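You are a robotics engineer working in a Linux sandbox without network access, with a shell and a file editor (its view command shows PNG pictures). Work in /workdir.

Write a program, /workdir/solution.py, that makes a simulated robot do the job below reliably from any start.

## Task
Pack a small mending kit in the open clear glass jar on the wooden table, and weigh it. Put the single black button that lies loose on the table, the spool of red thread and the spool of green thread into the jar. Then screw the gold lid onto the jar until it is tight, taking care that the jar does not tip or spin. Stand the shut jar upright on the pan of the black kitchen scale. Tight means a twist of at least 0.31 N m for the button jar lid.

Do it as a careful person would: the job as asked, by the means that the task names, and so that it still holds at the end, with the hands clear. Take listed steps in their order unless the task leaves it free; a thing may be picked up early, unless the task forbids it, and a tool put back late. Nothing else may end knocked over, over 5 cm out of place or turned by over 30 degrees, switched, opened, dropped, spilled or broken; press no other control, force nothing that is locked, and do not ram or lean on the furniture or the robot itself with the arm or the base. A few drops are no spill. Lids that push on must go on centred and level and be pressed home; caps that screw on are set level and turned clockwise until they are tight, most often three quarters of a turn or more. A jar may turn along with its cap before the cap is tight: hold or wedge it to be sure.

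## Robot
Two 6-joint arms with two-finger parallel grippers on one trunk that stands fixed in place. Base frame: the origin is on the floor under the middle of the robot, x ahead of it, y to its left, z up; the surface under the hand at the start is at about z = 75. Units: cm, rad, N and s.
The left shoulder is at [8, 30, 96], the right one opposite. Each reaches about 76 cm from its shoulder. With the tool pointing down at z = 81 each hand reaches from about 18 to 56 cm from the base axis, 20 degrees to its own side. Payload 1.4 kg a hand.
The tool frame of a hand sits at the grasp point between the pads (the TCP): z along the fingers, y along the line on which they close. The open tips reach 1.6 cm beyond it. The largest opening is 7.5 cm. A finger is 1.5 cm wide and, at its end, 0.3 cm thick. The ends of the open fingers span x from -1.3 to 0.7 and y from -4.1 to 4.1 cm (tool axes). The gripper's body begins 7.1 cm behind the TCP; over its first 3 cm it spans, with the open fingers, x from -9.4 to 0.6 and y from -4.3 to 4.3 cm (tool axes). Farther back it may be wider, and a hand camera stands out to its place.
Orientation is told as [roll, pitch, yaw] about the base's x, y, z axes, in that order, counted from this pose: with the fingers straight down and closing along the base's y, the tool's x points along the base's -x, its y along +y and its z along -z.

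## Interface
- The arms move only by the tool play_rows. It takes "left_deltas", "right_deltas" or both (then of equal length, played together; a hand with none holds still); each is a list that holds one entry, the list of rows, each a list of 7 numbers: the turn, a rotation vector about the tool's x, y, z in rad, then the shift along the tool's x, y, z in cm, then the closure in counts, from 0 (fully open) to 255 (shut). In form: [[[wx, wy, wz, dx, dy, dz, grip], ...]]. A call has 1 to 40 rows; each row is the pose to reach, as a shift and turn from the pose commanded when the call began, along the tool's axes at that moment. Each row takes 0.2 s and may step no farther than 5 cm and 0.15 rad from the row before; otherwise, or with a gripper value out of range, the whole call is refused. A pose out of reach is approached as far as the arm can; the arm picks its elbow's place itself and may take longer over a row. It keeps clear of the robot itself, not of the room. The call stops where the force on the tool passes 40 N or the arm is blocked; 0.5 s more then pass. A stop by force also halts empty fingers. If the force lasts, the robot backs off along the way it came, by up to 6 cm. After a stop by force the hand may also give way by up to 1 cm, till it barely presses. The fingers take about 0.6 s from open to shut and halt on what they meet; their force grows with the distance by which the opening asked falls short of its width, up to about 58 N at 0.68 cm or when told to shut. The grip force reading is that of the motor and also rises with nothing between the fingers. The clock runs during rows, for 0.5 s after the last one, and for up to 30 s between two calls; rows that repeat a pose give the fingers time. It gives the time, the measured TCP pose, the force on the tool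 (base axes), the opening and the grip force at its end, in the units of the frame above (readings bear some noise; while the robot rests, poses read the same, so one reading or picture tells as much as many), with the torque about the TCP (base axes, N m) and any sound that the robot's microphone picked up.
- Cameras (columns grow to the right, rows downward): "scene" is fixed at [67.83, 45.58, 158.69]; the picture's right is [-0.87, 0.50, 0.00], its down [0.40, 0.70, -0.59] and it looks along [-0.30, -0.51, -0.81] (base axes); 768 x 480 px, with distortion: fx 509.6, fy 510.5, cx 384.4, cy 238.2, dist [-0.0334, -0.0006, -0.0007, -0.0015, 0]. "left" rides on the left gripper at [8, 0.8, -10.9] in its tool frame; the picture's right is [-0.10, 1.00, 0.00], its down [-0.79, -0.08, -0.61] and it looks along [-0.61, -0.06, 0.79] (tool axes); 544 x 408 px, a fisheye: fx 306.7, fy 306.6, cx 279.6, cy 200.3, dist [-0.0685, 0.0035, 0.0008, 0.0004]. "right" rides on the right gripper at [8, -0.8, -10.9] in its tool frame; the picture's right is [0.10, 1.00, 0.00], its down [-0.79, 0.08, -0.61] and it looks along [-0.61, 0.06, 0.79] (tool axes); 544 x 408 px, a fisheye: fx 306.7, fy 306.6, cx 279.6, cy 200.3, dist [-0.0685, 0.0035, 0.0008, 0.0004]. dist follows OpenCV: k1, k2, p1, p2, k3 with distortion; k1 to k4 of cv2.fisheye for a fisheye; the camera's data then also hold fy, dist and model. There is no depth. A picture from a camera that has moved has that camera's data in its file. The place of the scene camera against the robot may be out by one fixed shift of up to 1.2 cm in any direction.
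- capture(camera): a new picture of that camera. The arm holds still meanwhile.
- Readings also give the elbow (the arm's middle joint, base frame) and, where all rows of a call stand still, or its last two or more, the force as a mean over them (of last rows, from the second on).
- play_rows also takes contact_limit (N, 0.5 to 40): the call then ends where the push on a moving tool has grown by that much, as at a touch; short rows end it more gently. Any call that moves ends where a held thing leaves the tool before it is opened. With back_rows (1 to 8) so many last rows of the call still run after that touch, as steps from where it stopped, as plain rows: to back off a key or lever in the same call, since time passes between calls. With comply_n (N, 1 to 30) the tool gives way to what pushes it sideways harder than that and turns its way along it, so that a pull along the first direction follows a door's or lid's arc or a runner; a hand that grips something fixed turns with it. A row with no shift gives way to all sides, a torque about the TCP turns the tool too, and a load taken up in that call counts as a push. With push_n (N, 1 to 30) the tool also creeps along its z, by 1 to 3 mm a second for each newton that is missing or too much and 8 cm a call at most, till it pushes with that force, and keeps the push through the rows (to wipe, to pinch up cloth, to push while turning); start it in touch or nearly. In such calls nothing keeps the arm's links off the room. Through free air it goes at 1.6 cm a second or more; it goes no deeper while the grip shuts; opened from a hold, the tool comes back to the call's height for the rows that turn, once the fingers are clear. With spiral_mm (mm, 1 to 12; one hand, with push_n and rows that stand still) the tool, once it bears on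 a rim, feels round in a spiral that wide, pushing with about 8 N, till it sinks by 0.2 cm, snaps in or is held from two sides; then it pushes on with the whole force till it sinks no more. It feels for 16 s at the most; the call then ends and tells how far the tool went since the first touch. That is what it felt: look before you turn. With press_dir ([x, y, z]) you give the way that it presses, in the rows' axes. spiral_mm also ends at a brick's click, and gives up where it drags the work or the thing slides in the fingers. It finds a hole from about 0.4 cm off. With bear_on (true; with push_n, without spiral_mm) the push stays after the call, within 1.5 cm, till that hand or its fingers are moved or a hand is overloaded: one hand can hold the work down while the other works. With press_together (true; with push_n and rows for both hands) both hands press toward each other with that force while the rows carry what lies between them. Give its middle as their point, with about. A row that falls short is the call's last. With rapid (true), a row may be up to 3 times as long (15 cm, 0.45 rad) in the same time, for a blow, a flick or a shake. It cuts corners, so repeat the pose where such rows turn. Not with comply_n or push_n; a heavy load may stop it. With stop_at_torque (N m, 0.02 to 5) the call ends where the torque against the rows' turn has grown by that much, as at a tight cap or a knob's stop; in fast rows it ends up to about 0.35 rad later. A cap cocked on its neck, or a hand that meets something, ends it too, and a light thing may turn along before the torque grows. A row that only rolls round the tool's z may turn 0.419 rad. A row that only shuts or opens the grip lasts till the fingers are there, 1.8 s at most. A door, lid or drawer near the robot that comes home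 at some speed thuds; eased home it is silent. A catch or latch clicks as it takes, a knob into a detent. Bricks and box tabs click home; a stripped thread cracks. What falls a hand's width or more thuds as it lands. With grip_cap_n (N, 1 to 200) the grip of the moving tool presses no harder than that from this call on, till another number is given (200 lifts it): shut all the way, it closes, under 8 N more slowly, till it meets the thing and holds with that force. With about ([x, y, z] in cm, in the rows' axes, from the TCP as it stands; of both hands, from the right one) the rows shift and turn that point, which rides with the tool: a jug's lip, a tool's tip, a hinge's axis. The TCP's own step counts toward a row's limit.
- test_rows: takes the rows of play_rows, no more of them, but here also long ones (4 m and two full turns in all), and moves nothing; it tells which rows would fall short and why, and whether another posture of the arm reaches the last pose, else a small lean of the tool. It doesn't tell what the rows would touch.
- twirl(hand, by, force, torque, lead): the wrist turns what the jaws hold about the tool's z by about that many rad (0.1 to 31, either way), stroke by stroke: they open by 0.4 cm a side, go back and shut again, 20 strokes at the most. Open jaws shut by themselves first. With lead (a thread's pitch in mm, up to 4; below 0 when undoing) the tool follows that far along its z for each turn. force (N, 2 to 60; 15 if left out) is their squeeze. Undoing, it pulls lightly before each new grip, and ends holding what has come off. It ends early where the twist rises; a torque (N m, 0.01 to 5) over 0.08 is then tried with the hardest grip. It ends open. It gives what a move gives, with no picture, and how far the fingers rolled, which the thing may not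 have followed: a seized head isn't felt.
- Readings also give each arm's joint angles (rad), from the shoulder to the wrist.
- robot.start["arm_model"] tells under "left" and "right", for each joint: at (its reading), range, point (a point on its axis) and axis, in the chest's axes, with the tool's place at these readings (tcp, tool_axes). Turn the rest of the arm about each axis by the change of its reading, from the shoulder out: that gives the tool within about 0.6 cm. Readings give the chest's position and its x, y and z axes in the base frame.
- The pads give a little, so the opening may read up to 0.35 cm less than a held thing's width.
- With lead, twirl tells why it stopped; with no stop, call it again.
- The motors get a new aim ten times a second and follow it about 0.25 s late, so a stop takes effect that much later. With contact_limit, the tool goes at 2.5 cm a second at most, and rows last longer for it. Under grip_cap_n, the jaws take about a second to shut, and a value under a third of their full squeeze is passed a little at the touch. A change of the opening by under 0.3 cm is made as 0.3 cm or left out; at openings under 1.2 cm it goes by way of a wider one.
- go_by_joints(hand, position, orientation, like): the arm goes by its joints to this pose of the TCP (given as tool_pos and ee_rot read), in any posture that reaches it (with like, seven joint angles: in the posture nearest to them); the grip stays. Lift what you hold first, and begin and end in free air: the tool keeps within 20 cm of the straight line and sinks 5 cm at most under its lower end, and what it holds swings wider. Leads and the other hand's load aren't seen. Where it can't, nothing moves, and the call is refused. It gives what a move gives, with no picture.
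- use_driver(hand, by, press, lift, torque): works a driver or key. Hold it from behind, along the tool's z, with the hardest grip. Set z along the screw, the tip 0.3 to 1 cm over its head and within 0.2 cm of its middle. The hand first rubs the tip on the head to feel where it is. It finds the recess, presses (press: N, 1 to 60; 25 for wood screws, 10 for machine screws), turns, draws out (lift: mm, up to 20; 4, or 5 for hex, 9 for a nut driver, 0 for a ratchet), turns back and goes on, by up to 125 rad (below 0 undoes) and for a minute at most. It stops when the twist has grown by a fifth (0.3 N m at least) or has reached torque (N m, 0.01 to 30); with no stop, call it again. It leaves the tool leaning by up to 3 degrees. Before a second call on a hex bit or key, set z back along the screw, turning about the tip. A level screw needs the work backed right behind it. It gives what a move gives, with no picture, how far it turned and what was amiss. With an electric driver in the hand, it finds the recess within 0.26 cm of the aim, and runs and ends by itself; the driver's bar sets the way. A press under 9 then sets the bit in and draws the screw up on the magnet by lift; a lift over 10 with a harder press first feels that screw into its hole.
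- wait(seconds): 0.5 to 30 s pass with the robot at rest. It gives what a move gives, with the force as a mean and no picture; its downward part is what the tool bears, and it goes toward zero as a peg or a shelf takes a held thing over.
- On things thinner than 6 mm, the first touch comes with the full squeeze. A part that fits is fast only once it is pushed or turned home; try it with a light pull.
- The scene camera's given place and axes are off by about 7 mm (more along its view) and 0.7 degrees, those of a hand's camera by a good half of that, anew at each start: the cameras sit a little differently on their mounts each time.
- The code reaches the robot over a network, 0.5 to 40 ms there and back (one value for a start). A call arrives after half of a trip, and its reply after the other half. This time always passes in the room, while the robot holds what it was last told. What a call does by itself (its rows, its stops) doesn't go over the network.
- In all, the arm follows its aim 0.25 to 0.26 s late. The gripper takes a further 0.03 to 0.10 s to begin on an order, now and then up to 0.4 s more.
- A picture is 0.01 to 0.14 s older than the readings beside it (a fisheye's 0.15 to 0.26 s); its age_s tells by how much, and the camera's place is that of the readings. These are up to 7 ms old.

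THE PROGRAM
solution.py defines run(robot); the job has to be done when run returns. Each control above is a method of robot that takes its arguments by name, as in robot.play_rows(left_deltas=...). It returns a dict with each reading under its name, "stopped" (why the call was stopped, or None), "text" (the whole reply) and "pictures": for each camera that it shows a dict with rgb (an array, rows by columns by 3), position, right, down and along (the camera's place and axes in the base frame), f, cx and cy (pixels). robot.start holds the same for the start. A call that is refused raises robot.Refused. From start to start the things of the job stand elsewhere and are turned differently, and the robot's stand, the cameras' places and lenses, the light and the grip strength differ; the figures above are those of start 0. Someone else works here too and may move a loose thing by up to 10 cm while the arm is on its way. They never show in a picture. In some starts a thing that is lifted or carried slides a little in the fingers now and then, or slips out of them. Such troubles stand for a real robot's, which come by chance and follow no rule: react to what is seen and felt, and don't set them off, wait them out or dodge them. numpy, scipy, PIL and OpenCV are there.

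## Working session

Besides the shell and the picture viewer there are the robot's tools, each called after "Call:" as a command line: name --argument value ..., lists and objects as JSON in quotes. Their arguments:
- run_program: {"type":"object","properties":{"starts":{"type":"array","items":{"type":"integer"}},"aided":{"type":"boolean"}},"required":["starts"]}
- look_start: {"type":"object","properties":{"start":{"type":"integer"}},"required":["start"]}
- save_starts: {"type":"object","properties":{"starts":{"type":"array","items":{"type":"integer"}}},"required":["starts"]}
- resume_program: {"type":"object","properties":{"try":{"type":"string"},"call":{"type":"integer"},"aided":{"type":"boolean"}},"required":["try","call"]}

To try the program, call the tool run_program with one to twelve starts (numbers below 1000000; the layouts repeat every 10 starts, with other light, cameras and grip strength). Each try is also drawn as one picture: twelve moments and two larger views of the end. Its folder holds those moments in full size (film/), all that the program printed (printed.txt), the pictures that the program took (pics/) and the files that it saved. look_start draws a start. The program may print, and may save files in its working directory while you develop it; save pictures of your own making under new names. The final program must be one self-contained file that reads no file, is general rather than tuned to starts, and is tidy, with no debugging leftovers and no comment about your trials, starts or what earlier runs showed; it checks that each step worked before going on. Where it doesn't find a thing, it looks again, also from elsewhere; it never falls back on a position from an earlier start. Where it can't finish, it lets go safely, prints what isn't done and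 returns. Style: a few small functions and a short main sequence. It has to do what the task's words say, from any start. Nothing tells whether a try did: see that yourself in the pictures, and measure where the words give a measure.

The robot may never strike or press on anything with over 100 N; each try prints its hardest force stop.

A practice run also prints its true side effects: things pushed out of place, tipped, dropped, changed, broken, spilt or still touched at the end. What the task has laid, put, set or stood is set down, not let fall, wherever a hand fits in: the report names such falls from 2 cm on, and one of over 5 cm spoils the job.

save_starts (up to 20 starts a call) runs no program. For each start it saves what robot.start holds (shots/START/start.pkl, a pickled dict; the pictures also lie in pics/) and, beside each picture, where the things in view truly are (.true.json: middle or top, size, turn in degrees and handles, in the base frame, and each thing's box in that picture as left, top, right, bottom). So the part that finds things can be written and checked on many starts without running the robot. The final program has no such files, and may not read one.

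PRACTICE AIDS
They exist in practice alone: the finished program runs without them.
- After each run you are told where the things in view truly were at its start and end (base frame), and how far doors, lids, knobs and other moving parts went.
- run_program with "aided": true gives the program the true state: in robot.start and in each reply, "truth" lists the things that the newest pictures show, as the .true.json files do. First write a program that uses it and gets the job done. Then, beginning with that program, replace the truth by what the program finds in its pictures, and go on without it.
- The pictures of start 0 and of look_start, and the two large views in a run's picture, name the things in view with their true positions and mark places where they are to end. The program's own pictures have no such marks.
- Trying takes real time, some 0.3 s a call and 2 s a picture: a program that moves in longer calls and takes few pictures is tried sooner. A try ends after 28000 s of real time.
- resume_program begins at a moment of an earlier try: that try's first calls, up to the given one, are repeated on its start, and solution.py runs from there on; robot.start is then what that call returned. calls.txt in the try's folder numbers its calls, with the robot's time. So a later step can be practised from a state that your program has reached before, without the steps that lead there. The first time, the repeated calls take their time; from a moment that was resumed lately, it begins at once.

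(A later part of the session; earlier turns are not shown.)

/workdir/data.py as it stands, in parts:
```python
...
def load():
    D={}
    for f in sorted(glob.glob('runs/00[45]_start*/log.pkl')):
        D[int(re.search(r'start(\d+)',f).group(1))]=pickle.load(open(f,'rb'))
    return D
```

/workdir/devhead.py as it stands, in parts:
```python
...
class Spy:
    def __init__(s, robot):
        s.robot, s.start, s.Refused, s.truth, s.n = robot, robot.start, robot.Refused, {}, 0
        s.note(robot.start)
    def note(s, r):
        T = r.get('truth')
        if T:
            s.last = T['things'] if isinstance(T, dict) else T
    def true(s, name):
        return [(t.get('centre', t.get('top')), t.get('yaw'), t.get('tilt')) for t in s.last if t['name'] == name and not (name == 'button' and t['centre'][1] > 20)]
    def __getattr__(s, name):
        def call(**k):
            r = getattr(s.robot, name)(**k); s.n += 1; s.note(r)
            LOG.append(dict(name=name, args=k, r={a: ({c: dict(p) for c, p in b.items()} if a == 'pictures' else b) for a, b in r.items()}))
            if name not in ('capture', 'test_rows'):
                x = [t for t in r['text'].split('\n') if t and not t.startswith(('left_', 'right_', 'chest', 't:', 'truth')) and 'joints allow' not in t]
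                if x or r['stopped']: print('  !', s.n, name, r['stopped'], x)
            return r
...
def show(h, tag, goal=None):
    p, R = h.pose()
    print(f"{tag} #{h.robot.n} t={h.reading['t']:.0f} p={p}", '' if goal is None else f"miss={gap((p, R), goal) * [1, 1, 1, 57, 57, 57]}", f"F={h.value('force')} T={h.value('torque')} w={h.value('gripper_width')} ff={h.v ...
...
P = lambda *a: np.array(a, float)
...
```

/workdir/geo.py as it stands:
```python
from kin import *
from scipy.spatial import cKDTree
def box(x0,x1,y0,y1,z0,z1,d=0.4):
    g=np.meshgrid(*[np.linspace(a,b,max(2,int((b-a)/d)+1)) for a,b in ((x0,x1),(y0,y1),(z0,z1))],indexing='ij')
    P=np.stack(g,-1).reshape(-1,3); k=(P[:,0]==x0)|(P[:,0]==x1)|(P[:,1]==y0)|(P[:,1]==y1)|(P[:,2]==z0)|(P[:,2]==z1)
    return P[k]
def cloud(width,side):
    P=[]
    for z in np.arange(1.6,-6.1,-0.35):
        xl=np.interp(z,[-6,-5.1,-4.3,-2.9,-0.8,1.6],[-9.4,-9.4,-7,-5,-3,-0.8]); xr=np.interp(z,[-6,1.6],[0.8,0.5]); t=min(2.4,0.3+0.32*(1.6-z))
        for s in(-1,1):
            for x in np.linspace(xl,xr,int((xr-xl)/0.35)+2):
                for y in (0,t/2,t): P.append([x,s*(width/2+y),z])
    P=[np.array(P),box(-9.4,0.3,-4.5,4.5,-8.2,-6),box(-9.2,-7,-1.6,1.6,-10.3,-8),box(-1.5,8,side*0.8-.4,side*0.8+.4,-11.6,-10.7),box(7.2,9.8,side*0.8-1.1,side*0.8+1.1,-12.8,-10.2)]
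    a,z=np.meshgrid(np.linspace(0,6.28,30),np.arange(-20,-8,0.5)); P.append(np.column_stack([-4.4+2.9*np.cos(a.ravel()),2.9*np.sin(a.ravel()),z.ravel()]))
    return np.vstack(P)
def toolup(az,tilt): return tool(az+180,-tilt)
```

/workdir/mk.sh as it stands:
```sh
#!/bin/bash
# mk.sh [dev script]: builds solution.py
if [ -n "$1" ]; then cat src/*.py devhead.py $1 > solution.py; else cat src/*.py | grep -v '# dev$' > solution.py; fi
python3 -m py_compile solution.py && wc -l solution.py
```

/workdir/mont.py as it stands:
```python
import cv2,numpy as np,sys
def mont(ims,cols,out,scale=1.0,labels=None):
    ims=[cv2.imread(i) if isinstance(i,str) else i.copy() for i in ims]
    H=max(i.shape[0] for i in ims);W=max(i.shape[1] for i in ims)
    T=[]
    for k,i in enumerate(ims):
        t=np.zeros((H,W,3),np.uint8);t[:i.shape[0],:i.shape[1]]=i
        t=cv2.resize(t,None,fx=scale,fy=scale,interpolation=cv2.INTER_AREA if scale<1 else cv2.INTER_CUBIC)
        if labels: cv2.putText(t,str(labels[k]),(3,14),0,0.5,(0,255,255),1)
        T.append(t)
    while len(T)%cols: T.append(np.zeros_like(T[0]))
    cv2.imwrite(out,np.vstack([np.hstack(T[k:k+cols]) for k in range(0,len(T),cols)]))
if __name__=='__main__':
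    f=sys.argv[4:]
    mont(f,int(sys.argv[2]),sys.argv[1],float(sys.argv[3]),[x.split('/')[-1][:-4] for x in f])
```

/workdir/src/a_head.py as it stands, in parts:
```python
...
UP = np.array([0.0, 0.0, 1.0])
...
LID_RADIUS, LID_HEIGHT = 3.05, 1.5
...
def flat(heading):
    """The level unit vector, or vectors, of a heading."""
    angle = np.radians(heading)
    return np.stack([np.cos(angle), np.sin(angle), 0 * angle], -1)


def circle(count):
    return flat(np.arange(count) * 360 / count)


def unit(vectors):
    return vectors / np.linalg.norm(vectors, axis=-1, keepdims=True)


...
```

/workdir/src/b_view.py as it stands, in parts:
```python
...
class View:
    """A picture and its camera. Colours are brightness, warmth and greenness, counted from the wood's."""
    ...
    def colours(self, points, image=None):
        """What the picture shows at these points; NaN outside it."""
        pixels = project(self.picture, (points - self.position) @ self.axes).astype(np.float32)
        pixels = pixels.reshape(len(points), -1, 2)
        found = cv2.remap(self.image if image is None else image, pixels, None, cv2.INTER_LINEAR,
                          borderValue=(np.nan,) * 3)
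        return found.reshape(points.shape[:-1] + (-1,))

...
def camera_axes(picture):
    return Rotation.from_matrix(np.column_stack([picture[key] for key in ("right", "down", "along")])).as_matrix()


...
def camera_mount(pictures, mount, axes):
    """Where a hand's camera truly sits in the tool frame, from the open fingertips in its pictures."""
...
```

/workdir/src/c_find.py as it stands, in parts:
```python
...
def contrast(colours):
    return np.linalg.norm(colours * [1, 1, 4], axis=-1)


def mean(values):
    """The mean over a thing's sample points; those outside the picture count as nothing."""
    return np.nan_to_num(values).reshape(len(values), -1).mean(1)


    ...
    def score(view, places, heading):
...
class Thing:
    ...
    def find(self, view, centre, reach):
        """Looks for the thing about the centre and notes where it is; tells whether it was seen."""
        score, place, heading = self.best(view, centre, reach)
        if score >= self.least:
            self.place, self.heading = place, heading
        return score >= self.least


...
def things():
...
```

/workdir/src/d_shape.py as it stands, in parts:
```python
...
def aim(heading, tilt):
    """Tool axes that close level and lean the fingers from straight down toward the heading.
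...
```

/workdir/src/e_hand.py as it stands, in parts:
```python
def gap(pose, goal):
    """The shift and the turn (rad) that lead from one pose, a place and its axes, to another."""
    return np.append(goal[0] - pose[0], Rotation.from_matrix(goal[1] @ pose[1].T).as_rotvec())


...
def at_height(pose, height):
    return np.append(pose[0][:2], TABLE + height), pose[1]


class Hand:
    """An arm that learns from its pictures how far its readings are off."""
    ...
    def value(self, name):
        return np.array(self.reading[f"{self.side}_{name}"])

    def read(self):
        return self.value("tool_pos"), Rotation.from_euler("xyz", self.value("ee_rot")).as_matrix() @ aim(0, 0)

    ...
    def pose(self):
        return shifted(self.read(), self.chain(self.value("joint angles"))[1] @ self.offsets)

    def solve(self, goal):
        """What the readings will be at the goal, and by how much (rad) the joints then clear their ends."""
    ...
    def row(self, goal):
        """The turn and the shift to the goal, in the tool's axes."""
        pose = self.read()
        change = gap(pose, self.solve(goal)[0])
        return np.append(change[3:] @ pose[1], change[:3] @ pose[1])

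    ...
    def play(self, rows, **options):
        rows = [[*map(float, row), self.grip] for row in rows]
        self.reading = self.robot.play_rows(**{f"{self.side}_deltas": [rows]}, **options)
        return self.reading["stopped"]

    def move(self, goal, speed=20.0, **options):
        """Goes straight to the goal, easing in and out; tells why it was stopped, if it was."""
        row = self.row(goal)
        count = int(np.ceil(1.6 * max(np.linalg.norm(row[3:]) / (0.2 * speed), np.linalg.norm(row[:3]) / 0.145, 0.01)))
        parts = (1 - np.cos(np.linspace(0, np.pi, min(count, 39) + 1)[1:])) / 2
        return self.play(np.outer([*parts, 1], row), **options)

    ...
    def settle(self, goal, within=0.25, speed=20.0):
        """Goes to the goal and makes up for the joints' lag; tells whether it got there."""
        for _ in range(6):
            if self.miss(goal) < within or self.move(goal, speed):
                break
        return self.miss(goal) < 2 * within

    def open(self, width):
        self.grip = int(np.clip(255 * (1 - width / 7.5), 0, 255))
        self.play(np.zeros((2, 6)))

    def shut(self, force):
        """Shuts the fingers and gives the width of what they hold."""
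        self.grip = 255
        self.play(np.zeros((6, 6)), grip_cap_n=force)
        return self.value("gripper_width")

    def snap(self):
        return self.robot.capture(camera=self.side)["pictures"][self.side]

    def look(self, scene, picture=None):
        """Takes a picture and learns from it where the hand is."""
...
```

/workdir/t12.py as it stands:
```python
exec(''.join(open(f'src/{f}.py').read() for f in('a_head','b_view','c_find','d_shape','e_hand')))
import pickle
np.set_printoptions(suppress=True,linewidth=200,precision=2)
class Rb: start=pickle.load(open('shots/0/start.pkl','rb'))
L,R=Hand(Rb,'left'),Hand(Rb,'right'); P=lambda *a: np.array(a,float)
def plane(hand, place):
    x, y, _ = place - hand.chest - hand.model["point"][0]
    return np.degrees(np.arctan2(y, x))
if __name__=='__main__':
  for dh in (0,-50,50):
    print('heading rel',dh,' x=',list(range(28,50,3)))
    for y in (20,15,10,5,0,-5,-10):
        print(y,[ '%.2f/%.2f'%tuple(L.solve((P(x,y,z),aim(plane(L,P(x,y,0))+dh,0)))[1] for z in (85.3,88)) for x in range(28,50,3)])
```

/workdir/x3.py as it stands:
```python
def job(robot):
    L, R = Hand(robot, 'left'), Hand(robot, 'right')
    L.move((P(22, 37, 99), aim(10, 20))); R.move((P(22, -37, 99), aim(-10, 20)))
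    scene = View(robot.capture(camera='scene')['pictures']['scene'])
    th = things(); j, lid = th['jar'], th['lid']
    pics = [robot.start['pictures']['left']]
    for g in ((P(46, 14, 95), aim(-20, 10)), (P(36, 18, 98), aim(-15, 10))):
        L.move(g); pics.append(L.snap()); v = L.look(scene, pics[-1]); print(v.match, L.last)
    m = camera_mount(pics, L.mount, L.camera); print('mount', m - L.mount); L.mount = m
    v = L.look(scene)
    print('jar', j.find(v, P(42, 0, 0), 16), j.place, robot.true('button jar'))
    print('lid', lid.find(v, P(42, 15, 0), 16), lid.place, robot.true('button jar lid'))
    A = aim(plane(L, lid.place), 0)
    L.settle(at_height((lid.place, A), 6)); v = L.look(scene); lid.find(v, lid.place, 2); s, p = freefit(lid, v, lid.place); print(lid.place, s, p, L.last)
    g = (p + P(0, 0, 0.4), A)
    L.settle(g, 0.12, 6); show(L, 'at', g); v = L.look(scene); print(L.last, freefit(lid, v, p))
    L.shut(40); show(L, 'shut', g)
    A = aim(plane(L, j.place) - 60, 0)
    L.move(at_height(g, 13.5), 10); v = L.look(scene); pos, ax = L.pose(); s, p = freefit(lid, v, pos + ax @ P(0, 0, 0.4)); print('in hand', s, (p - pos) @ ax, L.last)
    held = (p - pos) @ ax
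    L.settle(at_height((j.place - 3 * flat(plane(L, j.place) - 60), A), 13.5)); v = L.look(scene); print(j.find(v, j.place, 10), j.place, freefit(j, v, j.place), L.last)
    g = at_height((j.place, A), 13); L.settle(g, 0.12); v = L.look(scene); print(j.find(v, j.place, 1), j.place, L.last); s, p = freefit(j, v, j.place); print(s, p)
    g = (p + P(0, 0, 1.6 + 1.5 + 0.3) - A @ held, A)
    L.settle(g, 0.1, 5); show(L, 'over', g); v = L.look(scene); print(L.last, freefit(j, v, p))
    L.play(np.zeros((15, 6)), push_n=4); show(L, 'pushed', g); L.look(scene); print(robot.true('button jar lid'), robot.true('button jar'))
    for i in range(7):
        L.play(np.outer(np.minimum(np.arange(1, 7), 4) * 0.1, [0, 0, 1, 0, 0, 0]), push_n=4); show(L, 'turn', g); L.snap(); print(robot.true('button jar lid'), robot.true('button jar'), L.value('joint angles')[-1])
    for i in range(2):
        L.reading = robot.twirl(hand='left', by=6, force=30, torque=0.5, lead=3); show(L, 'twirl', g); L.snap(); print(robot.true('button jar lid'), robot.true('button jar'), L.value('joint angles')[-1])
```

View /workdir/v/a.png

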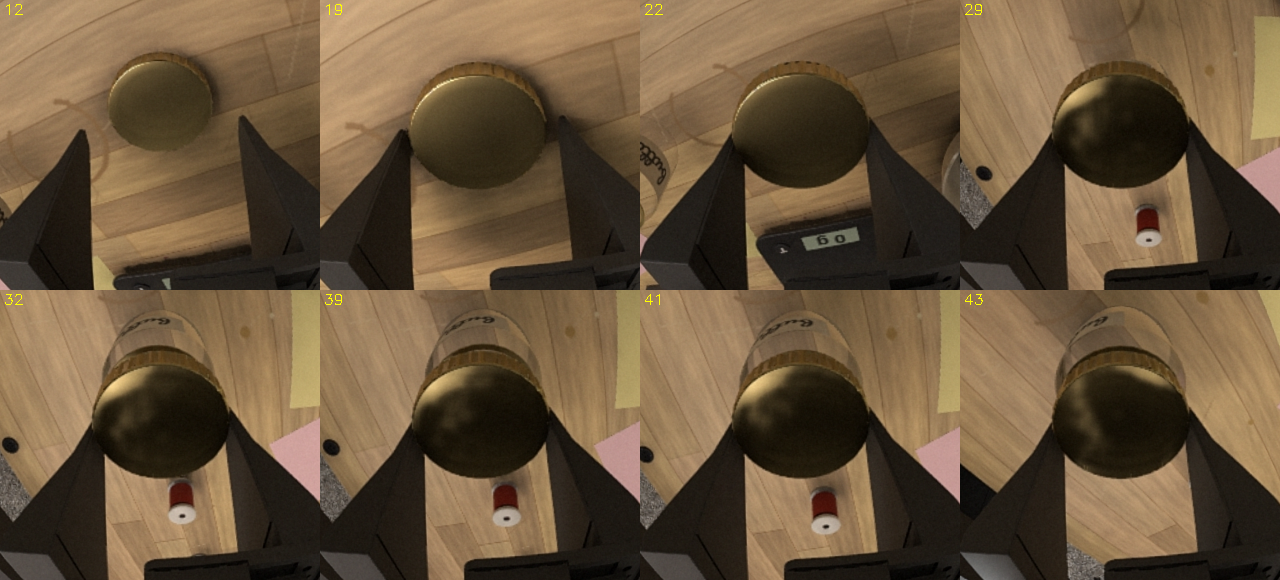

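```bash
cd /workdir
cat > t13.py <<'EOF'
from t12 import *
def up(h,t): return aim(h+180,-t)
for c in ((35,0),(35,6.7),(47,-3),(41,-12),(43,8),(30,-5),(50,-12)):
    print(c,'plane',round(plane(R,P(*c,0))),' dh=50..110')
    for t in (55,62):
        o=[]
        for dh in range(50,120,10):
            h=plane(R,P(*c,0))+dh
            o.append('%5.2f/%5.2f'%tuple(R.solve((P(*c,z)-1.3*flat(h),up(h,t)))[1] for z in (81.7,91)))
        print('  ',t,*o)
# true-vs-read TCP errors in the dataset
import glob,re
REG=pickle.load(open('reg.pkl','rb'))
for f in sorted(glob.glob('runs/00[45]_start*/log.pkl')):
    Lg=pickle.load(open(f,'rb')); s=int(re.search(r'start(\d+)',f).group(1)); o={}
    for i,l in enumerate(Lg):
        if l['tag']=='jar' and l['cam'] not in o:
            r=l['r'];h=l['cam']; p=np.array(r[h+'_tool_pos']); cp,ca=REG[s,i][:2]; dR=ca@camera_axes(l['pic']).T
            o[h]=(cp+dR@(p-l['pic']['position'])-p,np.degrees(Rotation.from_matrix(dR).as_rotvec()))
    print(s,'L-R',o['left'][0]-o['right'][0],'R',o['right'][0],o['right'][1].round(0),'L',o['left'][1].round(0))
EOF
python3 t13.py
```

```text
(35, 0) plane 46  dh=50..110
   55  0.02/ 0.02  0.33/ 0.33  0.58/ 0.58  0.51/ 0.27  0.18/-1.00 -1.00/-1.00 -1.00/-1.00
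   62 -1.00/-1.00  0.33/ 0.32  0.46/ 0.46  0.41/ 0.19  0.04/-1.00 -1.00/-1.00 -1.00/-1.00
(35, 6.7) plane 52  dh=50..110
   55 -1.00/-1.00  0.24/ 0.24  0.55/ 0.55  0.39/ 0.16 -1.00/-1.00 -1.00/-1.00 -1.00/-1.00
   62 -1.00/-1.00  0.22/ 0.22  0.46/ 0.46  0.28/ 0.08 -1.00/-1.00 -1.00/-1.00 -1.00/-1.00
(47, -3) plane 33  dh=50..110
   55 -1.00/-1.00  0.21/ 0.21  0.52/ 0.51  0.30/ 0.06 -1.00/-1.00 -1.00/-1.00 -1.00/-1.00
   62 -1.00/-1.00  0.18/ 0.18  0.45/ 0.45  0.18/-1.00 -1.00/-1.00 -1.00/-1.00 -1.00/-1.00
(41, -12) plane 27  dh=50..110
   55  0.06/ 0.06  0.37/ 0.38  0.58/ 0.58  0.56/ 0.31  0.25/ 0.03 -1.00/-1.00 -1.00/-1.00
   62  0.02/ 0.02  0.39/ 0.39  0.47/ 0.47  0.45/ 0.22  0.12/-1.00 -1.00/-1.00 -1.00/-1.00
(43, 8) plane 46  dh=50..110
   55 -1.00/-1.00  0.16/ 0.16  0.47/ 0.41 -1.00/-1.00 -1.00/-1.00 -1.00/-1.00 -1.00/-1.00
   62 -1.00/-1.00  0.12/ 0.12  0.45/ 0.45 -1.00/-1.00 -1.00/-1.00 -1.00/-1.00 -1.00/-1.00
(30, -5) plane 46  dh=50..110
   55  0.18/ 0.18  0.50/ 0.50  0.60/ 0.60  0.61/ 0.34  0.36/ 0.12  0.14/-1.00 -1.00/-1.00
   62  0.16/ 0.16  0.45/ 0.45  0.49/ 0.49  0.51/ 0.26  0.23/ 0.01  0.00/-1.00 -1.00/-1.00
(50, -12) plane 22  dh=50..110
   55 -1.00/-1.00  0.23/ 0.23  0.54/ 0.54  0.36/ 0.13 -1.00/-1.00 -1.00/-1.00 -1.00/-1.00
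   62 -1.00/-1.00  0.20/ 0.20  0.46/ 0.46  0.26/ 0.05 -1.00/-1.00 -1.00/-1.00 -1.00/-1.00
1 L-R [-0.4   1.44  0.72] R [ 0.49 -0.65 -0.62] [-2.  2. -2.] L [-0.  0.  1.]
0 L-R [-1.46  1.2   2.09] R [ 2.21 -1.87 -1.9 ] [-3.  2.  1.] L [ 0. -1.  0.]
11 L-R [-0.21  0.77  0.46] R [ 0.76 -2.04 -0.97] [-2.  2. -1.] L [-0. -0. -0.]
16 L-R [0.   1.08 0.01] R [ 0.92 -1.9  -0.2 ] [-3. -0. -0.] L [-2.  2.  3.]
18 L-R [-0.11 -0.59  1.51] R [ 0.18 -0.88 -0.29] [ 0. -1. -3.] L [-2. -2.  3.]
19 L-R [-0.17  1.13  0.2 ] R [-1.66 -3.28 -0.55] [-1.  2.  1.] L [1. 1. 1.]
2 L-R [ 0.1  -0.44 -0.24] R [0.42 0.14 0.32] [-0. -0. -1.] L [-2. -1.  3.]
3 L-R [-1.49 -0.63  1.08] R [ 1.37 -0.09 -0.52] [-2.  0. -2.] L [-2. -3. -2.]
4 L-R [ 0.44  1.41 -0.52] R [-0.8  -1.05 -0.37] [-3. -0.  4.] L [-1.  3.  1.]
5 L-R [-0.28 -0.    1.07] R [ 1.12 -0.2  -1.11] [-4.  4. -1.] L [-0. -6.  0.]
7 L-R [-0.43  0.43 -0.28] R [-0.88  0.61 -0.02] [ 0. -1.  3.] L [-1.  1. -1.]
```

```bash
cd /workdir && cat > t14.py <<'EOF'
from t12 import *
from scipy.spatial import cKDTree
def up(h,t): return aim(h+180,-t)
from geo import cloud
CR,CL=cloud(7.1,-1),cloud(7.0,1)
for c in ((38,0),(41,2),(44,0),(35,6.7),(41,-12)):
    c=P(*c,0); hl=plane(L,c); hr=plane(R,c)+70
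    print(c,'left plane',round(hl),'right heading',round(hr),' dh=-60..60 (margin/clearance for right tilt 52,58)')
    for t in (45,60,70):
        o=[]
        for dh in range(-60,61,20):
            g=(c+P(0,0,85.0)-0.7*flat(hl+dh),aim(hl+dh,t)); T=cKDTree(CL@g[1].T+g[0]); d=[]
            for tr,z in((52,80),(58,81)): d.append(T.query(CR@up(hr,tr).T+c+P(0,0,z)-1.2*flat(hr))[0].min())
            o.append('%5.2f/%.1f,%.1f'%(L.solve(g)[1],*d))
        print('  ',t,*o)
EOF
python3 t14.py; python3 - <<'EOF'
import pickle,sys
from mont import mont
L=pickle.load(open('runs/008_start3/log.pkl','rb'))
C=[L[i-1]['r']['pictures']['left']['rgb'][60:240,190:370,::-1] for i in (12,19,39)]
mont(C,3,'v/a.png',2.4)
EOF
```

```text
[38.  0.  0.] left plane -43 right heading 113  dh=-60..60 (margin/clearance for right tilt 52,58)
   45  0.80/1.3,1.0  0.97/2.2,1.6  0.90/1.9,2.0  0.85/0.6,1.3  0.90/0.1,0.2  0.97/0.0,0.1  0.80/0.1,0.1
   60  0.53/1.6,1.2  0.76/2.1,1.6  0.66/2.7,2.0  0.60/1.9,1.3  0.66/1.6,1.3  0.76/0.6,1.1  0.53/0.0,0.1
   70  0.36/1.7,1.3  0.64/2.2,1.6  0.53/2.7,2.1  0.47/1.9,1.4  0.53/1.7,1.4  0.64/1.6,1.3  0.36/0.8,0.9
[41.  2.  0.] left plane -39 right heading 112  dh=-60..60 (margin/clearance for right tilt 52,58)
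   45  0.80/1.6,1.1  0.97/2.3,1.8  0.94/1.6,1.8  0.90/0.3,1.1  0.94/0.1,0.2  0.97/0.1,0.1  0.80/0.1,0.1
   60  0.54/1.7,1.2  0.77/2.3,1.8  0.70/2.4,1.8  0.64/1.7,1.2  0.70/1.4,1.3  0.77/0.3,0.7  0.54/0.1,0.1
   70  0.36/1.8,1.3  0.64/2.4,1.8  0.57/2.5,1.9  0.51/1.8,1.3  0.57/1.7,1.3  0.64/1.5,1.2  0.36/0.4,0.5
[44.  0.  0.] left plane -38 right heading 108  dh=-60..60 (margin/clearance for right tilt 52,58)
   45  0.81/1.8,1.2  0.98/2.4,1.9  1.11/1.3,1.7  1.06/0.2,0.9  1.11/0.1,0.2  0.98/0.0,0.1  0.81/0.1,0.1
   60  0.55/1.8,1.3  0.78/2.5,1.9  0.86/2.2,1.7  0.80/1.6,1.2  0.86/1.2,1.3  0.78/0.2,0.3  0.55/0.1,0.1
   70  0.38/1.8,1.4  0.67/2.6,2.0  0.67/2.3,1.7  0.58/1.7,1.3  0.67/1.7,1.3  0.67/1.4,1.1  0.38/0.2,0.2
[35.   6.7  0. ] left plane -39 right heading 122  dh=-60..60 (margin/clearance for right tilt 52,58)
   45  0.79/1.0,1.1  0.76/2.0,1.4  0.62/2.2,2.1  0.57/0.9,1.4  0.62/0.1,0.4  0.76/0.1,0.1  0.79/0.1,0.0
   60  0.51/1.6,1.2  0.57/2.0,1.4  0.39/2.8,2.1  0.33/2.0,1.5  0.39/1.6,1.2  0.57/0.8,1.3  0.51/0.0,0.1
   70  0.33/1.7,1.4  0.46/2.0,1.5  0.27/2.8,2.2  0.20/2.1,1.5  0.27/1.7,1.3  0.46/1.6,1.3  0.33/1.1,1.0
[ 41. -12.   0.] left plane -50 right heading 97  dh=-60..60 (margin/clearance for right tilt 52,58)
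   45  0.74/1.7,1.2  0.99/2.4,1.9  1.24/1.3,1.7  1.39/0.2,1.0  1.24/0.1,0.2  0.99/0.0,0.1  0.73/0.1,0.1
   60  0.56/1.8,1.3  0.80/2.5,1.9  1.15/2.3,1.7  1.08/1.6,1.2  1.15/1.2,1.3  0.80/0.2,0.4  0.56/0.0,0.1
   70  0.40/1.8,1.4  0.70/2.5,2.0  0.81/2.3,1.8  0.73/1.7,1.3  0.81/1.7,1.3  0.70/1.4,1.1  0.40/0.2,0.2
```

View /workdir/v/a.png

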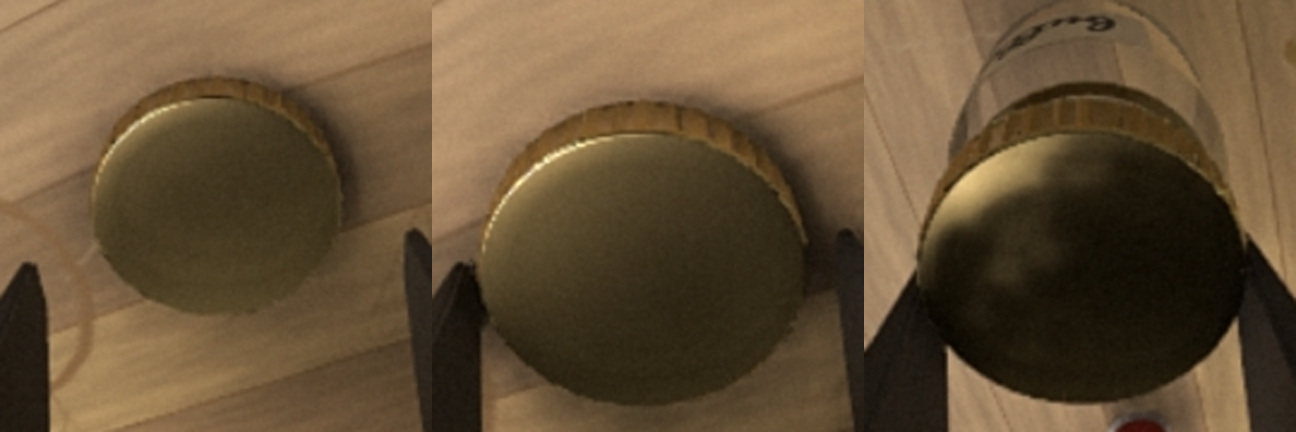

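```bash
cd /workdir && cat >> devhead.py <<'EOF'
def rim_score(view, places, _heading):
    sight = unit(places.mean(0) - view.position)
    ways = circle(64)
    near = ways[ways @ unit(sight * [1, 1, 0]) < -0.4]
    points = np.vstack([ways * (LID_RADIUS - 0.03), near * LID_RADIUS - LID_HEIGHT * UP])
    across = unit(np.cross(np.cross(UP, points), sight)) * np.linalg.norm(places.mean(0) - view.position) / view.picture["f"]
    inside, outside = (view.colours(places[:, None] + points + side * across) for side in (-1, 1))
    return mean(np.tanh(contrast(inside - outside) / 0.5))
def pinpoint(view, score, place, reach=0.7):
    sight = unit(place - view.position)
    side = unit(np.cross(sight, view.axes[:, 1]))
    frame = np.array([side, np.cross(sight, side), 3 * sight])
    for step, count in ((0.08, int(reach / 0.08)), (0.03, 3), (0.01, 3)):
        ticks = np.arange(-count, count + 1) * step
        places = place + np.stack(np.meshgrid(ticks, ticks, ticks[abs(ticks) < 0.4 + reach / 5]), -1).reshape(-1, 3) @ frame
        scores = np.concatenate([score(view, part, None) for part in np.array_split(places, 1 + len(places) // 4000)])
        place = places[scores.argmax()]
    return round(scores.max(), 2), place
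def begin(robot):
    L, R = Hand(robot, 'left'), Hand(robot, 'right')
    L.move((P(22, 37, 99), aim(10, 20))); R.move((P(22, -37, 99), aim(-10, 20)))
    scene = View(robot.capture(camera='scene')['pictures']['scene'])
    th = things(); j, lid = th['jar'], th['lid']
    for H, s in ((L, -1), (R, 1)):
        pics = [robot.start['pictures'][H.side]]
        for g in ((P(46, -14 * s, 95), aim(20 * s, 10)), (P(36, -19 * s, 98), aim(15 * s, 10))):
            H.move(g); pics.append(H.snap()); v = H.look(scene, pics[-1])
        H.mount = camera_mount(pics, H.mount, H.camera)
        v = H.look(scene)
        if H is L: print('lid', lid.find(v, P(42, 15, 0), 16), lid.place, robot.true('button jar lid')); H.move((P(30, 28, 96), aim(-10, 20)))
        else: print('jar', j.find(v, P(42, -3, 0), 16), j.place, robot.true('button jar'))
    return L, R, scene, th
def truth(robot):
    robot.capture(camera='right'); print('   true', robot.true('button jar lid'), robot.true('button jar'))
EOF
cat > x4.py <<'EOF'
def job(robot):
    L, R, scene, th = begin(robot); j, lid = th['jar'], th['lid']
    hr = plane(R, j.place) + 70; A = aim(hr + 180, -53); u = flat(hr)
    R.move(at_height((j.place - 9 * u, A), 17)); show(R, 'high'); R.look(scene); print(R.last)
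    R.settle(at_height((j.place - 7 * u, A), 6)); v = R.look(scene); print(R.last, j.find(v, j.place, 2), j.place, pinpoint(v, ring_score, j.place))
    s, p = pinpoint(v, ring_score, j.place)
    R.settle((p - 4.5 * u - 3 * UP, A), 0.12, 6); v = R.look(scene); s, p = pinpoint(v, ring_score, p); print(R.last, s, p)
    g = (p - 1.1 * u - 3 * UP, A)
    R.settle(g, 0.15, 4); show(R, 'at', g); v = R.look(scene); print(R.last, pinpoint(v, ring_score, p), robot.true('button jar'))
    R.shut(50); show(R, 'shut', g); v = R.look(scene); s, ring = pinpoint(v, ring_score, p); print(R.last, s, ring, robot.true('button jar'))
    hl = hr - 180
    # lid
    h = plane(L, lid.place)
    L.move(at_height((lid.place, aim(h, 15)), 12)); v = L.look(scene); lid.find(v, lid.place, 2); print(L.last, lid.place, pinpoint(v, rim_score, lid.place))
    s, p = pinpoint(v, rim_score, lid.place)
    A = aim(h, 42); g = (p - 0.8 * flat(h) + 0.4 * UP, A)
    L.settle((g[0] + 3 * UP, A)); v = L.look(scene); print(L.last, getattr(v, 'match', 0), pinpoint(v, rim_score, p))
    L.settle(g, 0.12, 6); show(L, 'at', g); v = L.look(scene); print(L.last, getattr(v, 'match', 0), pinpoint(v, rim_score, p))
    L.shut(40); show(L, 'shut', g); pos, ax = L.pose(); held = (p - pos) @ ax * [1, 0, 1]; print('held', held)
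    L.move(at_height(g, 14), 10); v = L.look(scene); pos, ax = L.pose(); s, p = pinpoint(v, rim_score, pos + ax @ held); print(L.last, s, (p - pos) @ ax)
    for t, z in ((42, 85.9), (70, 85.2)):
        for dh in (-35, 0, 35):
            A = aim(hl + dh, t); c = np.append(ring[:2], z) - 0.8 * flat(hl + dh)
            for name, d in (('fwd', -u), ('down', -UP)):
                ks = np.arange(-4, 4.1, 0.5)
                txt = robot.test_rows(left_deltas=[[[*L.row((c - 6 * d + 3 * UP, A)), 60]] + [[*L.row((c + k * d, A)), 60] for k in ks]])['text']
                m = txt.find('(row'); print(t, dh, name, txt[m:m + 80] if m > 0 else 'ok', ks[min(int(txt[m + 5:txt.find(':', m)]) - 2, 16)] if m > 0 else '')
    A = aim(hl, 42); seat = ring + (1.6 + 1.5) * UP
    L.move((seat + 2.7 * UP + 3 * u - A @ held, A))
    aimp = seat + 1.0 * UP
    L.settle((aimp - A @ held, A), 0.15, 6)
    for i in range(3):
        v = R.look(scene); pos, ax = L.pose(); s, p = pinpoint(v, rim_score, pos + ax @ held, 1.0); print('lid seen', s, p, 'off', p - pos - ax @ held, 'to aim', aimp - p, robot.true('button jar lid'), robot.true('button jar'))
        held = (p - pos) @ ax; aimp = seat + 0.5 * UP
        L.settle((aimp - A @ held, A), 0.08, 4); show(L, 'over', (aimp - A @ held, A))
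    L.play(np.zeros((15, 6)), push_n=3, press_dir=list(-UP @ A)); show(L, 'pushed', (seat - A @ held, A))
    v = R.look(scene); pos, ax = L.pose(); print(pinpoint(v, rim_score, pos + ax @ held, 1.0)[1] - ring, robot.true('button jar lid'), robot.true('button jar'))
    L.open(7.5); v = R.look(scene); s, top = pinpoint(v, rim_score, pos + ax @ held, 1.0); print(s, top - ring, robot.true('button jar lid'), robot.true('button jar'))
    L.move((L.pose()[0] + 1.5 * UP + 2 * u, A), 6)
    for k in range(8):
        A = aim(hl + 32, 70); g = (top - 0.7 * flat(hl + 32) - 0.0 * UP, A)
        L.settle(g, 0.15, 8); show(L, 'grip', g)
        L.shut(25); pos, ax = L.pose()
        n = 12; rows = np.outer(np.minimum(np.arange(1, n + 2), n) / n * np.radians(64), [*(-UP @ ax), 0, 0, 0])
        L.play(rows, about=list((top - pos) @ ax), stop_at_torque=0.5)
        print('  stroke', np.degrees(gap((pos, ax), L.pose())[3:]), L.value('force'), L.value('torque'), R.value('force'), L.reading['right_force'], L.reading['right_torque'])
        stopped = L.reading['stopped']
        L.open(7.3); R.reading = L.reading; v = R.look(scene); s, top = pinpoint(v, rim_score, top); print('  ', s, top - ring, robot.true('button jar lid'), robot.true('button jar'))
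        if stopped: break
EOF
./mk.sh x4.py
```

```text
586 solution.py
```

Call:
run_program --starts '[6]' --aided true

```text
start 6: the program ran to its end; ended at 83 s after 75 calls; force stops 0; side effects: button jar is still touched; picture: runs/009_start6/film.png
truly, at the start (base frame, cm): button middle [31.7, -18.6, 75.2], turned -17.0 degrees; button jar middle [37.0, 4.4, 79.9], turned 114.0 degrees; thread spool middle [33.1, -7.2, 77.1], turned 119.0 degrees; thread spool middle [43.6, -24.5, 77.1], turned -92.0 degrees; kitchen scale pan top [69.8, 14.8, 76.8], turned -96.0 degrees; button jar lid middle [41.0, 20.0, 75.7], turned -180.0 degrees; button middle [53.7, 34.0, 76.6], turned 116.0 degrees; button middle [53.7, 34.0, 75.9], turned 180.0 degrees; button middle [54.3, 32.9, 76.2], turned -69.0 degrees; button dish middle [55.0, 34.0, 77.1], turned -180.0 degrees; button middle [54.3, 35.1, 76.2], turned 5.0 degrees; button middle [55.7, 32.9, 76.6], turned 42.0 degrees; blank card middle [55.0, -28.0, 75.0], turned -102.0 degrees; button middle [55.7, 35.1, 76.6], turned 79.0 degrees; button middle [56.3, 34.0, 76.2], turned -32.0 degrees; glue stick middle [57.0, -40.0, 79.8], turned -180.0 degrees
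truly, at the end (base frame, cm): 
truly, parts that move: kitchen scale tare button slides from 0 (shut) to 2 (open) mm: -0 at the start, -0 to -0 on the way, -0 at the end
42.33, 19.51, 76.23]))
[-0.16 -0.03  0.29 -0.07  0.11 -0.5 ] 0.5711645168948557 (np.float64(0.52), array([42.59, 19.46, 76.3 ]))
at #35 t=47 p=[41.54 19.67 76.63] miss=[0.02 0.06 0.   0.   0.02 0.21] F=[ 0.4 -0.1  2.8] T=[ 0.05  0.08 -0.05] w=7.5 ff=0.0
[-0.16 -0.03  0.29 -0.07  0.11 -0.5 ] 0.5290791464025939 (np.float64(0.58), array([42.57, 19.44, 76.39]))
shut #37 t=50 p=[41.5  19.72 76.62] miss=[ 0.06  0.01  0.01  0.04  0.12 -0.08] F=[-0.8 -0.4  2.3] T=[-0.02  0.04  0.01] w=6.01 ff=33.3
held [-0.38  0.    0.86]
[-0.01 -0.08 -0.21  0.02  0.01  0.01] 0.47 [-0.82 -0.07  1.21]
42 -35 fwd ok 
42 -35 down ok 
42 0 fwd ok 
42 0 down ok 
42 35 fwd ok 
42 35 down ok 
70 -35 fwd ok 
70 -35 down ok 
70 0 fwd ok 
70 0 down ok 
70 35 fwd ok 
70 35 down ok 
lid seen 0.57 [38.27  4.84 86.94] off [-0.18  0.58 -0.15] to aim [ 0.13 -0.5   0.08] [([37.0, 5.0, 86.5], 133.0, 0)] [([37.2, 4.5, 79.9], 115.0, 0)]
over #58 t=62 p=[38.17  4.53 87.01] miss=[ 0.03  0.    0.04 -0.05 -0.    0.07] F=[-2.3  2.1  0.4] T=[-0.04  0.   -0.05] w=6.01 ff=33.5
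lid seen 0.61 [38.36  4.4  86.48] off [-0.01  0.06  0.01] to aim [ 0.05 -0.06  0.03] [([37.1, 4.5, 86.0], 133.0, 1)] [([37.2, 4.5, 79.9], 115.0, 0)]
over #59 t=62 p=[38.17  4.53 87.01] miss=[ 0.05 -0.06  0.03 -0.05 -0.    0.07] F=[-2.3  2.1  0.4] T=[-0.04  0.   -0.05] w=6.01 ff=33.5
lid seen 0.64 [38.38  4.42 86.45] off [ 0.02  0.02 -0.03] to aim [ 0.03 -0.07  0.06] [([37.1, 4.5, 86.0], 133.0, 1)] [([37.2, 4.5, 79.9], 115.0, 0)]
over #64 t=67 p=[38.22  4.42 87.1 ] miss=[-0.03  0.05 -0.03 -0.02 -0.23 -0.13] F=[-1.1  0.8 -0.5] T=[ 0.02  0.03 -0.03] w=6.01 ff=34.3
pushed #65 t=71 p=[39.1   3.76 86.56] miss=[-0.9   0.7   0.02  1.96  2.19 -0.04] F=[-0.5  1.5  4.4] T=[0.04 0.11 0.02] w=6.01 ff=33.9
[ 0.99 -0.85  3.15] [([38.1, 3.6, 85.7], 133.0, 3)] [([37.2, 4.5, 79.9], 115.0, 0)]
0.29 [ 0.76 -0.58  0.88] [([38.1, 3.6, 85.7], 133.0, 3)] [([37.2, 4.5, 79.9], 115.0, 0)]
grip #71 t=78 p=[38.58  4.1  83.86] miss=[-0.01  0.03 -0.07  0.13  0.14  0.16] F=[ 1.  -0.6  1. ] T=[-0.01 -0.03  0.  ] w=7.5 ff=0.0
  ! 73 play_rows stopped in row 3 (left hand): the torque grew by the amount asked; the commanded pose is now the measured one ['stopped in row 3 (left hand): the torque grew by the amount asked; the commanded pose is now the measured one']
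  stroke [-1.02  0.47 -2.85] [ 1.4 -0.1  0.1] [-0.14 -0.08 -0.2 ] [-0.4 -0.9  1.7] [-0.4, -0.9, -0.7] [0.12, 0.06, 0.12]
   0.53 [0.24 0.12 0.23] [([38.1, 3.6, 85.7], 133.0, 3)] [([37.2, 4.5, 79.9], 115.0, 0)]
```

```bash
cd /workdir && head -12 runs/009_start6/printed.txt | cut -c1-260; cat > caps.py <<'EOF'
import pickle,sys,glob
from mont import mont
d=glob.glob(f'runs/{sys.argv[1]}')[0]; L=pickle.load(open(d+'/log.pkl','rb'))
C={i+1:list(l['r']['pictures'].items())[0] for i,l in enumerate(L) if l['name']=='capture'}
if len(sys.argv)<3: print({i:c[0][0] for i,c in C.items()})
else:
    I=list(map(int,sys.argv[4:])); mont([C[i][1]['rgb'][...,::-1] for i in I],int(sys.argv[2]),'v/a.png',float(sys.argv[3]),I)
EOF
python3 caps.py '009*'; python3 caps.py '009*' 3 0.75 26 36 62 66 68 75 2>&1 | tail -1
```

```text
lid True [42.23 19.61 76.45] [([41.0, 20.0, 75.7], -180.0, 0)]
jar True [38.26  3.94 83.2 ] [([37.0, 4.4, 79.9], 114.0, 0)]
high #15 t=25 p=[42.27 -4.3  92.58]  F=[-3.4 -0.9  1.3] T=[-0.04  0.    0.  ] w=7.5 ff=0.0
[ 0.03  0.03  0.06 -0.38 -1.1  -0.53]
[ 0.26 -0.13  0.09  0.   -0.   -0.13] True [38.31  4.02 83.2 ] (np.float64(0.76), array([38.2 ,  4.27, 82.92]))
[-0.   -0.05 -0.06 -0.19  0.04 -0.07] 0.91 [38.31  4.18 83.05]
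at #26 t=36 p=[38.91  3.29 80.34] miss=[-0.12 -0.1  -0.29 -0.38  0.31 -0.17] F=[ 1.  -0.6  0.6] T=[-0.04  0.08  0.  ] w=7.5 ff=0.1
[-0.07 -0.03 -0.07 -0.27  0.17 -0.12] (np.float64(0.83), array([38.19,  4.29, 82.79])) [([37.0, 4.4, 79.9], 115.0, 0)]
shut #28 t=39 p=[38.89  3.3  80.26] miss=[-0.09 -0.11 -0.21 -0.25  0.45  0.01] F=[-0.4 -0.9  1.7] T=[ 0.    0.05 -0.01] w=7.09 ff=48.8
[ 0.   -0.02 -0.    0.    0.07  0.04] 0.81 [38.4   4.35 82.91] [([37.2, 4.5, 79.9], 115.0, 0)]
[ 0.05  0.04  0.08 -0.14  0.05  0.23] [42.21 19.5  76.45] (np.float64(0.51), array([42.33, 19.51, 76.23]))
[-0.16 -0.03  0.29 -0.07  0.11 -0.5 ] 0.5711645168948557 (np.float64(0.52), array([42.59, 19.46, 76.3 ]))
{3: 's', 5: 'l', 7: 'l', 8: 'l', 11: 'r', 13: 'r', 14: 'r', 16: 'r', 18: 'r', 20: 'r', 27: 'r', 29: 'r', 31: 'l', 34: 'l', 36: 'l', 39: 'l', 56: 'r', 59: 'r', 60: 'r', 66: 'r', 68: 'r', 75: 'r'}
KeyError: 26
```

```bash
cd /workdir && python3 caps.py '009*' 3 0.8 18 29 36 60 66 75
```

```text
(no output)
```

View /workdir/v/a.png

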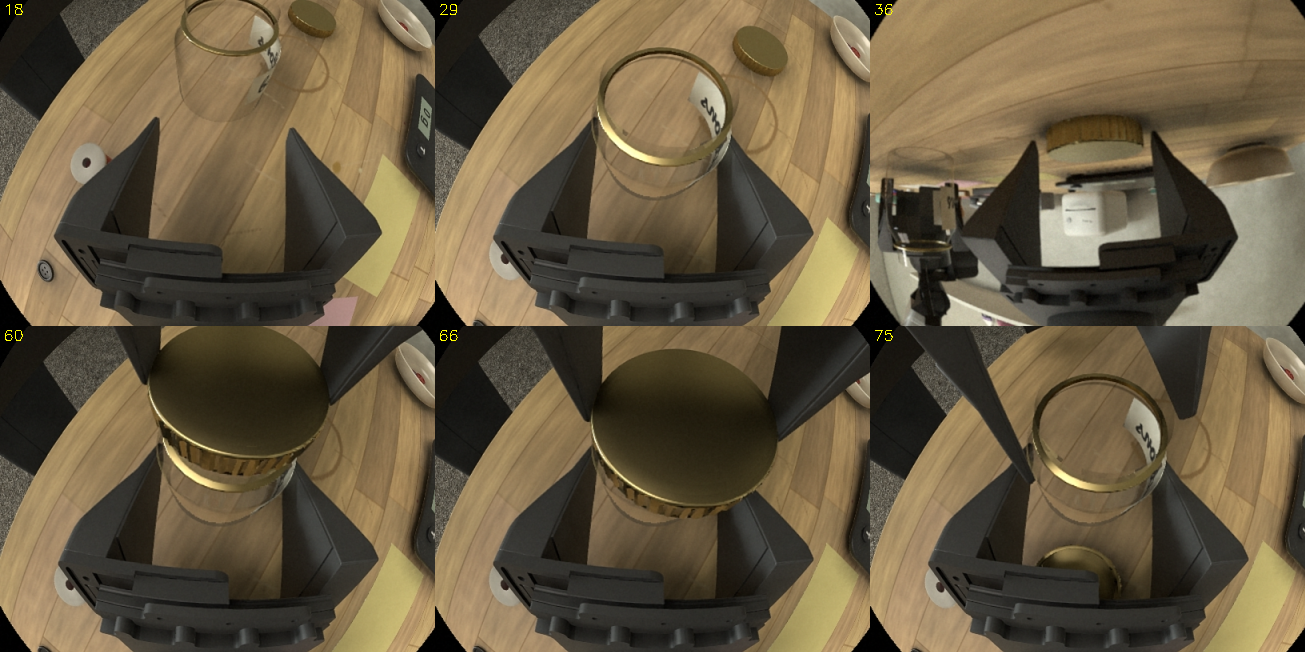

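```bash
cd /workdir
python3 - <<'EOF'
s=open('/workdir/devhead.py').read()
s=s.replace('''        s.note(robot.start)
''','''        s.old = []
        if REPLAY:
            d = '/workdir/runs/' + REPLAY[0]; s.old = pickle.load(open(d + '/log.pkl', 'rb'))[:REPLAY[1]]
            try: s.start = pickle.load(open(d + '/start.pkl', 'rb'))
            except OSError: s.start = pickle.load(open('/workdir/shots/%s/start.pkl' % d.split('start')[-1], 'rb'))
            sys.stdout, s.out = io.StringIO(), sys.stdout
        pickle.dump({a: ({c: dict(p) for c, p in b.items()} if a == 'pictures' else b) for a, b in s.start.items()}, open('start.pkl', 'wb'))
        s.note(s.start)
''').replace('''            r = getattr(s.robot, name)(**k); s.n += 1; s.note(r)
''','''            if s.n < len(s.old):
                assert s.old[s.n]['name'] == name, (s.n, name, s.old[s.n]['name'])
                r = s.old[s.n]['r']
                if s.n == len(s.old) - 1: sys.stdout = s.out
            else: r = getattr(s.robot, name)(**k)
            s.n += 1; s.note(r)
''').replace('import pickle\n','import pickle, sys, io\nREPLAY = None\n')
open('/workdir/devhead.py','w').write(s)
x=open('/workdir/x4.py').read()
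x=x[:x.index("    L.play(np.zeros((15, 6)), push_n=3")].replace('for i in range(3):','for i in range(2):')
open('/workdir/x4a.py','w').write(x)
EOF
(echo "REPLAY = ('009_start6', 59)"; cat x4a.py; cat <<'EOF'
    side = np.cross(UP, u)
    def trial(name, off, pitch):
        A = aim(hl, 42 + pitch); print(name, off, pitch)
        for dz in (1.4, 1.0, 0.7, 0.45, 0.15, -0.15, -0.5, -0.8):
            g = (seat + dz * UP - off[0] * u + off[1] * side - A @ held, A)
            if dz > 1: L.move((L.pose()[0] + 1.2 * UP, L.pose()[1]), 5); L.settle(g, 0.15, 5)
            else: L.move(g, 3)
            if dz < 0.5:
                m = gap(g, L.pose()); robot.capture(camera='right'); l, jj = robot.true('button jar lid')[0], robot.true('button jar')[0]; d = np.array(l[0]) - jj[0]
                print(f'  dz {dz}: dev fwd/side/up {P(-m[:3] @ u, m[:3] @ side, m[2])} pitch {57 * m[3:] @ side:.1f} Fz {L.value("force")[2]} true {P(-d @ u, d @ side, l[0][2])} tilt {l[2]},{jj[2]}')
    trial('a', (0, 0), 0); trial('b', (-0.25, 0), 0); trial('c', (-0.35, 0), 7); trial('d', (-0.35, 0.2), 7)
EOF
) > x5.py; ./mk.sh x5.py
```

```text
597 solution.py
```

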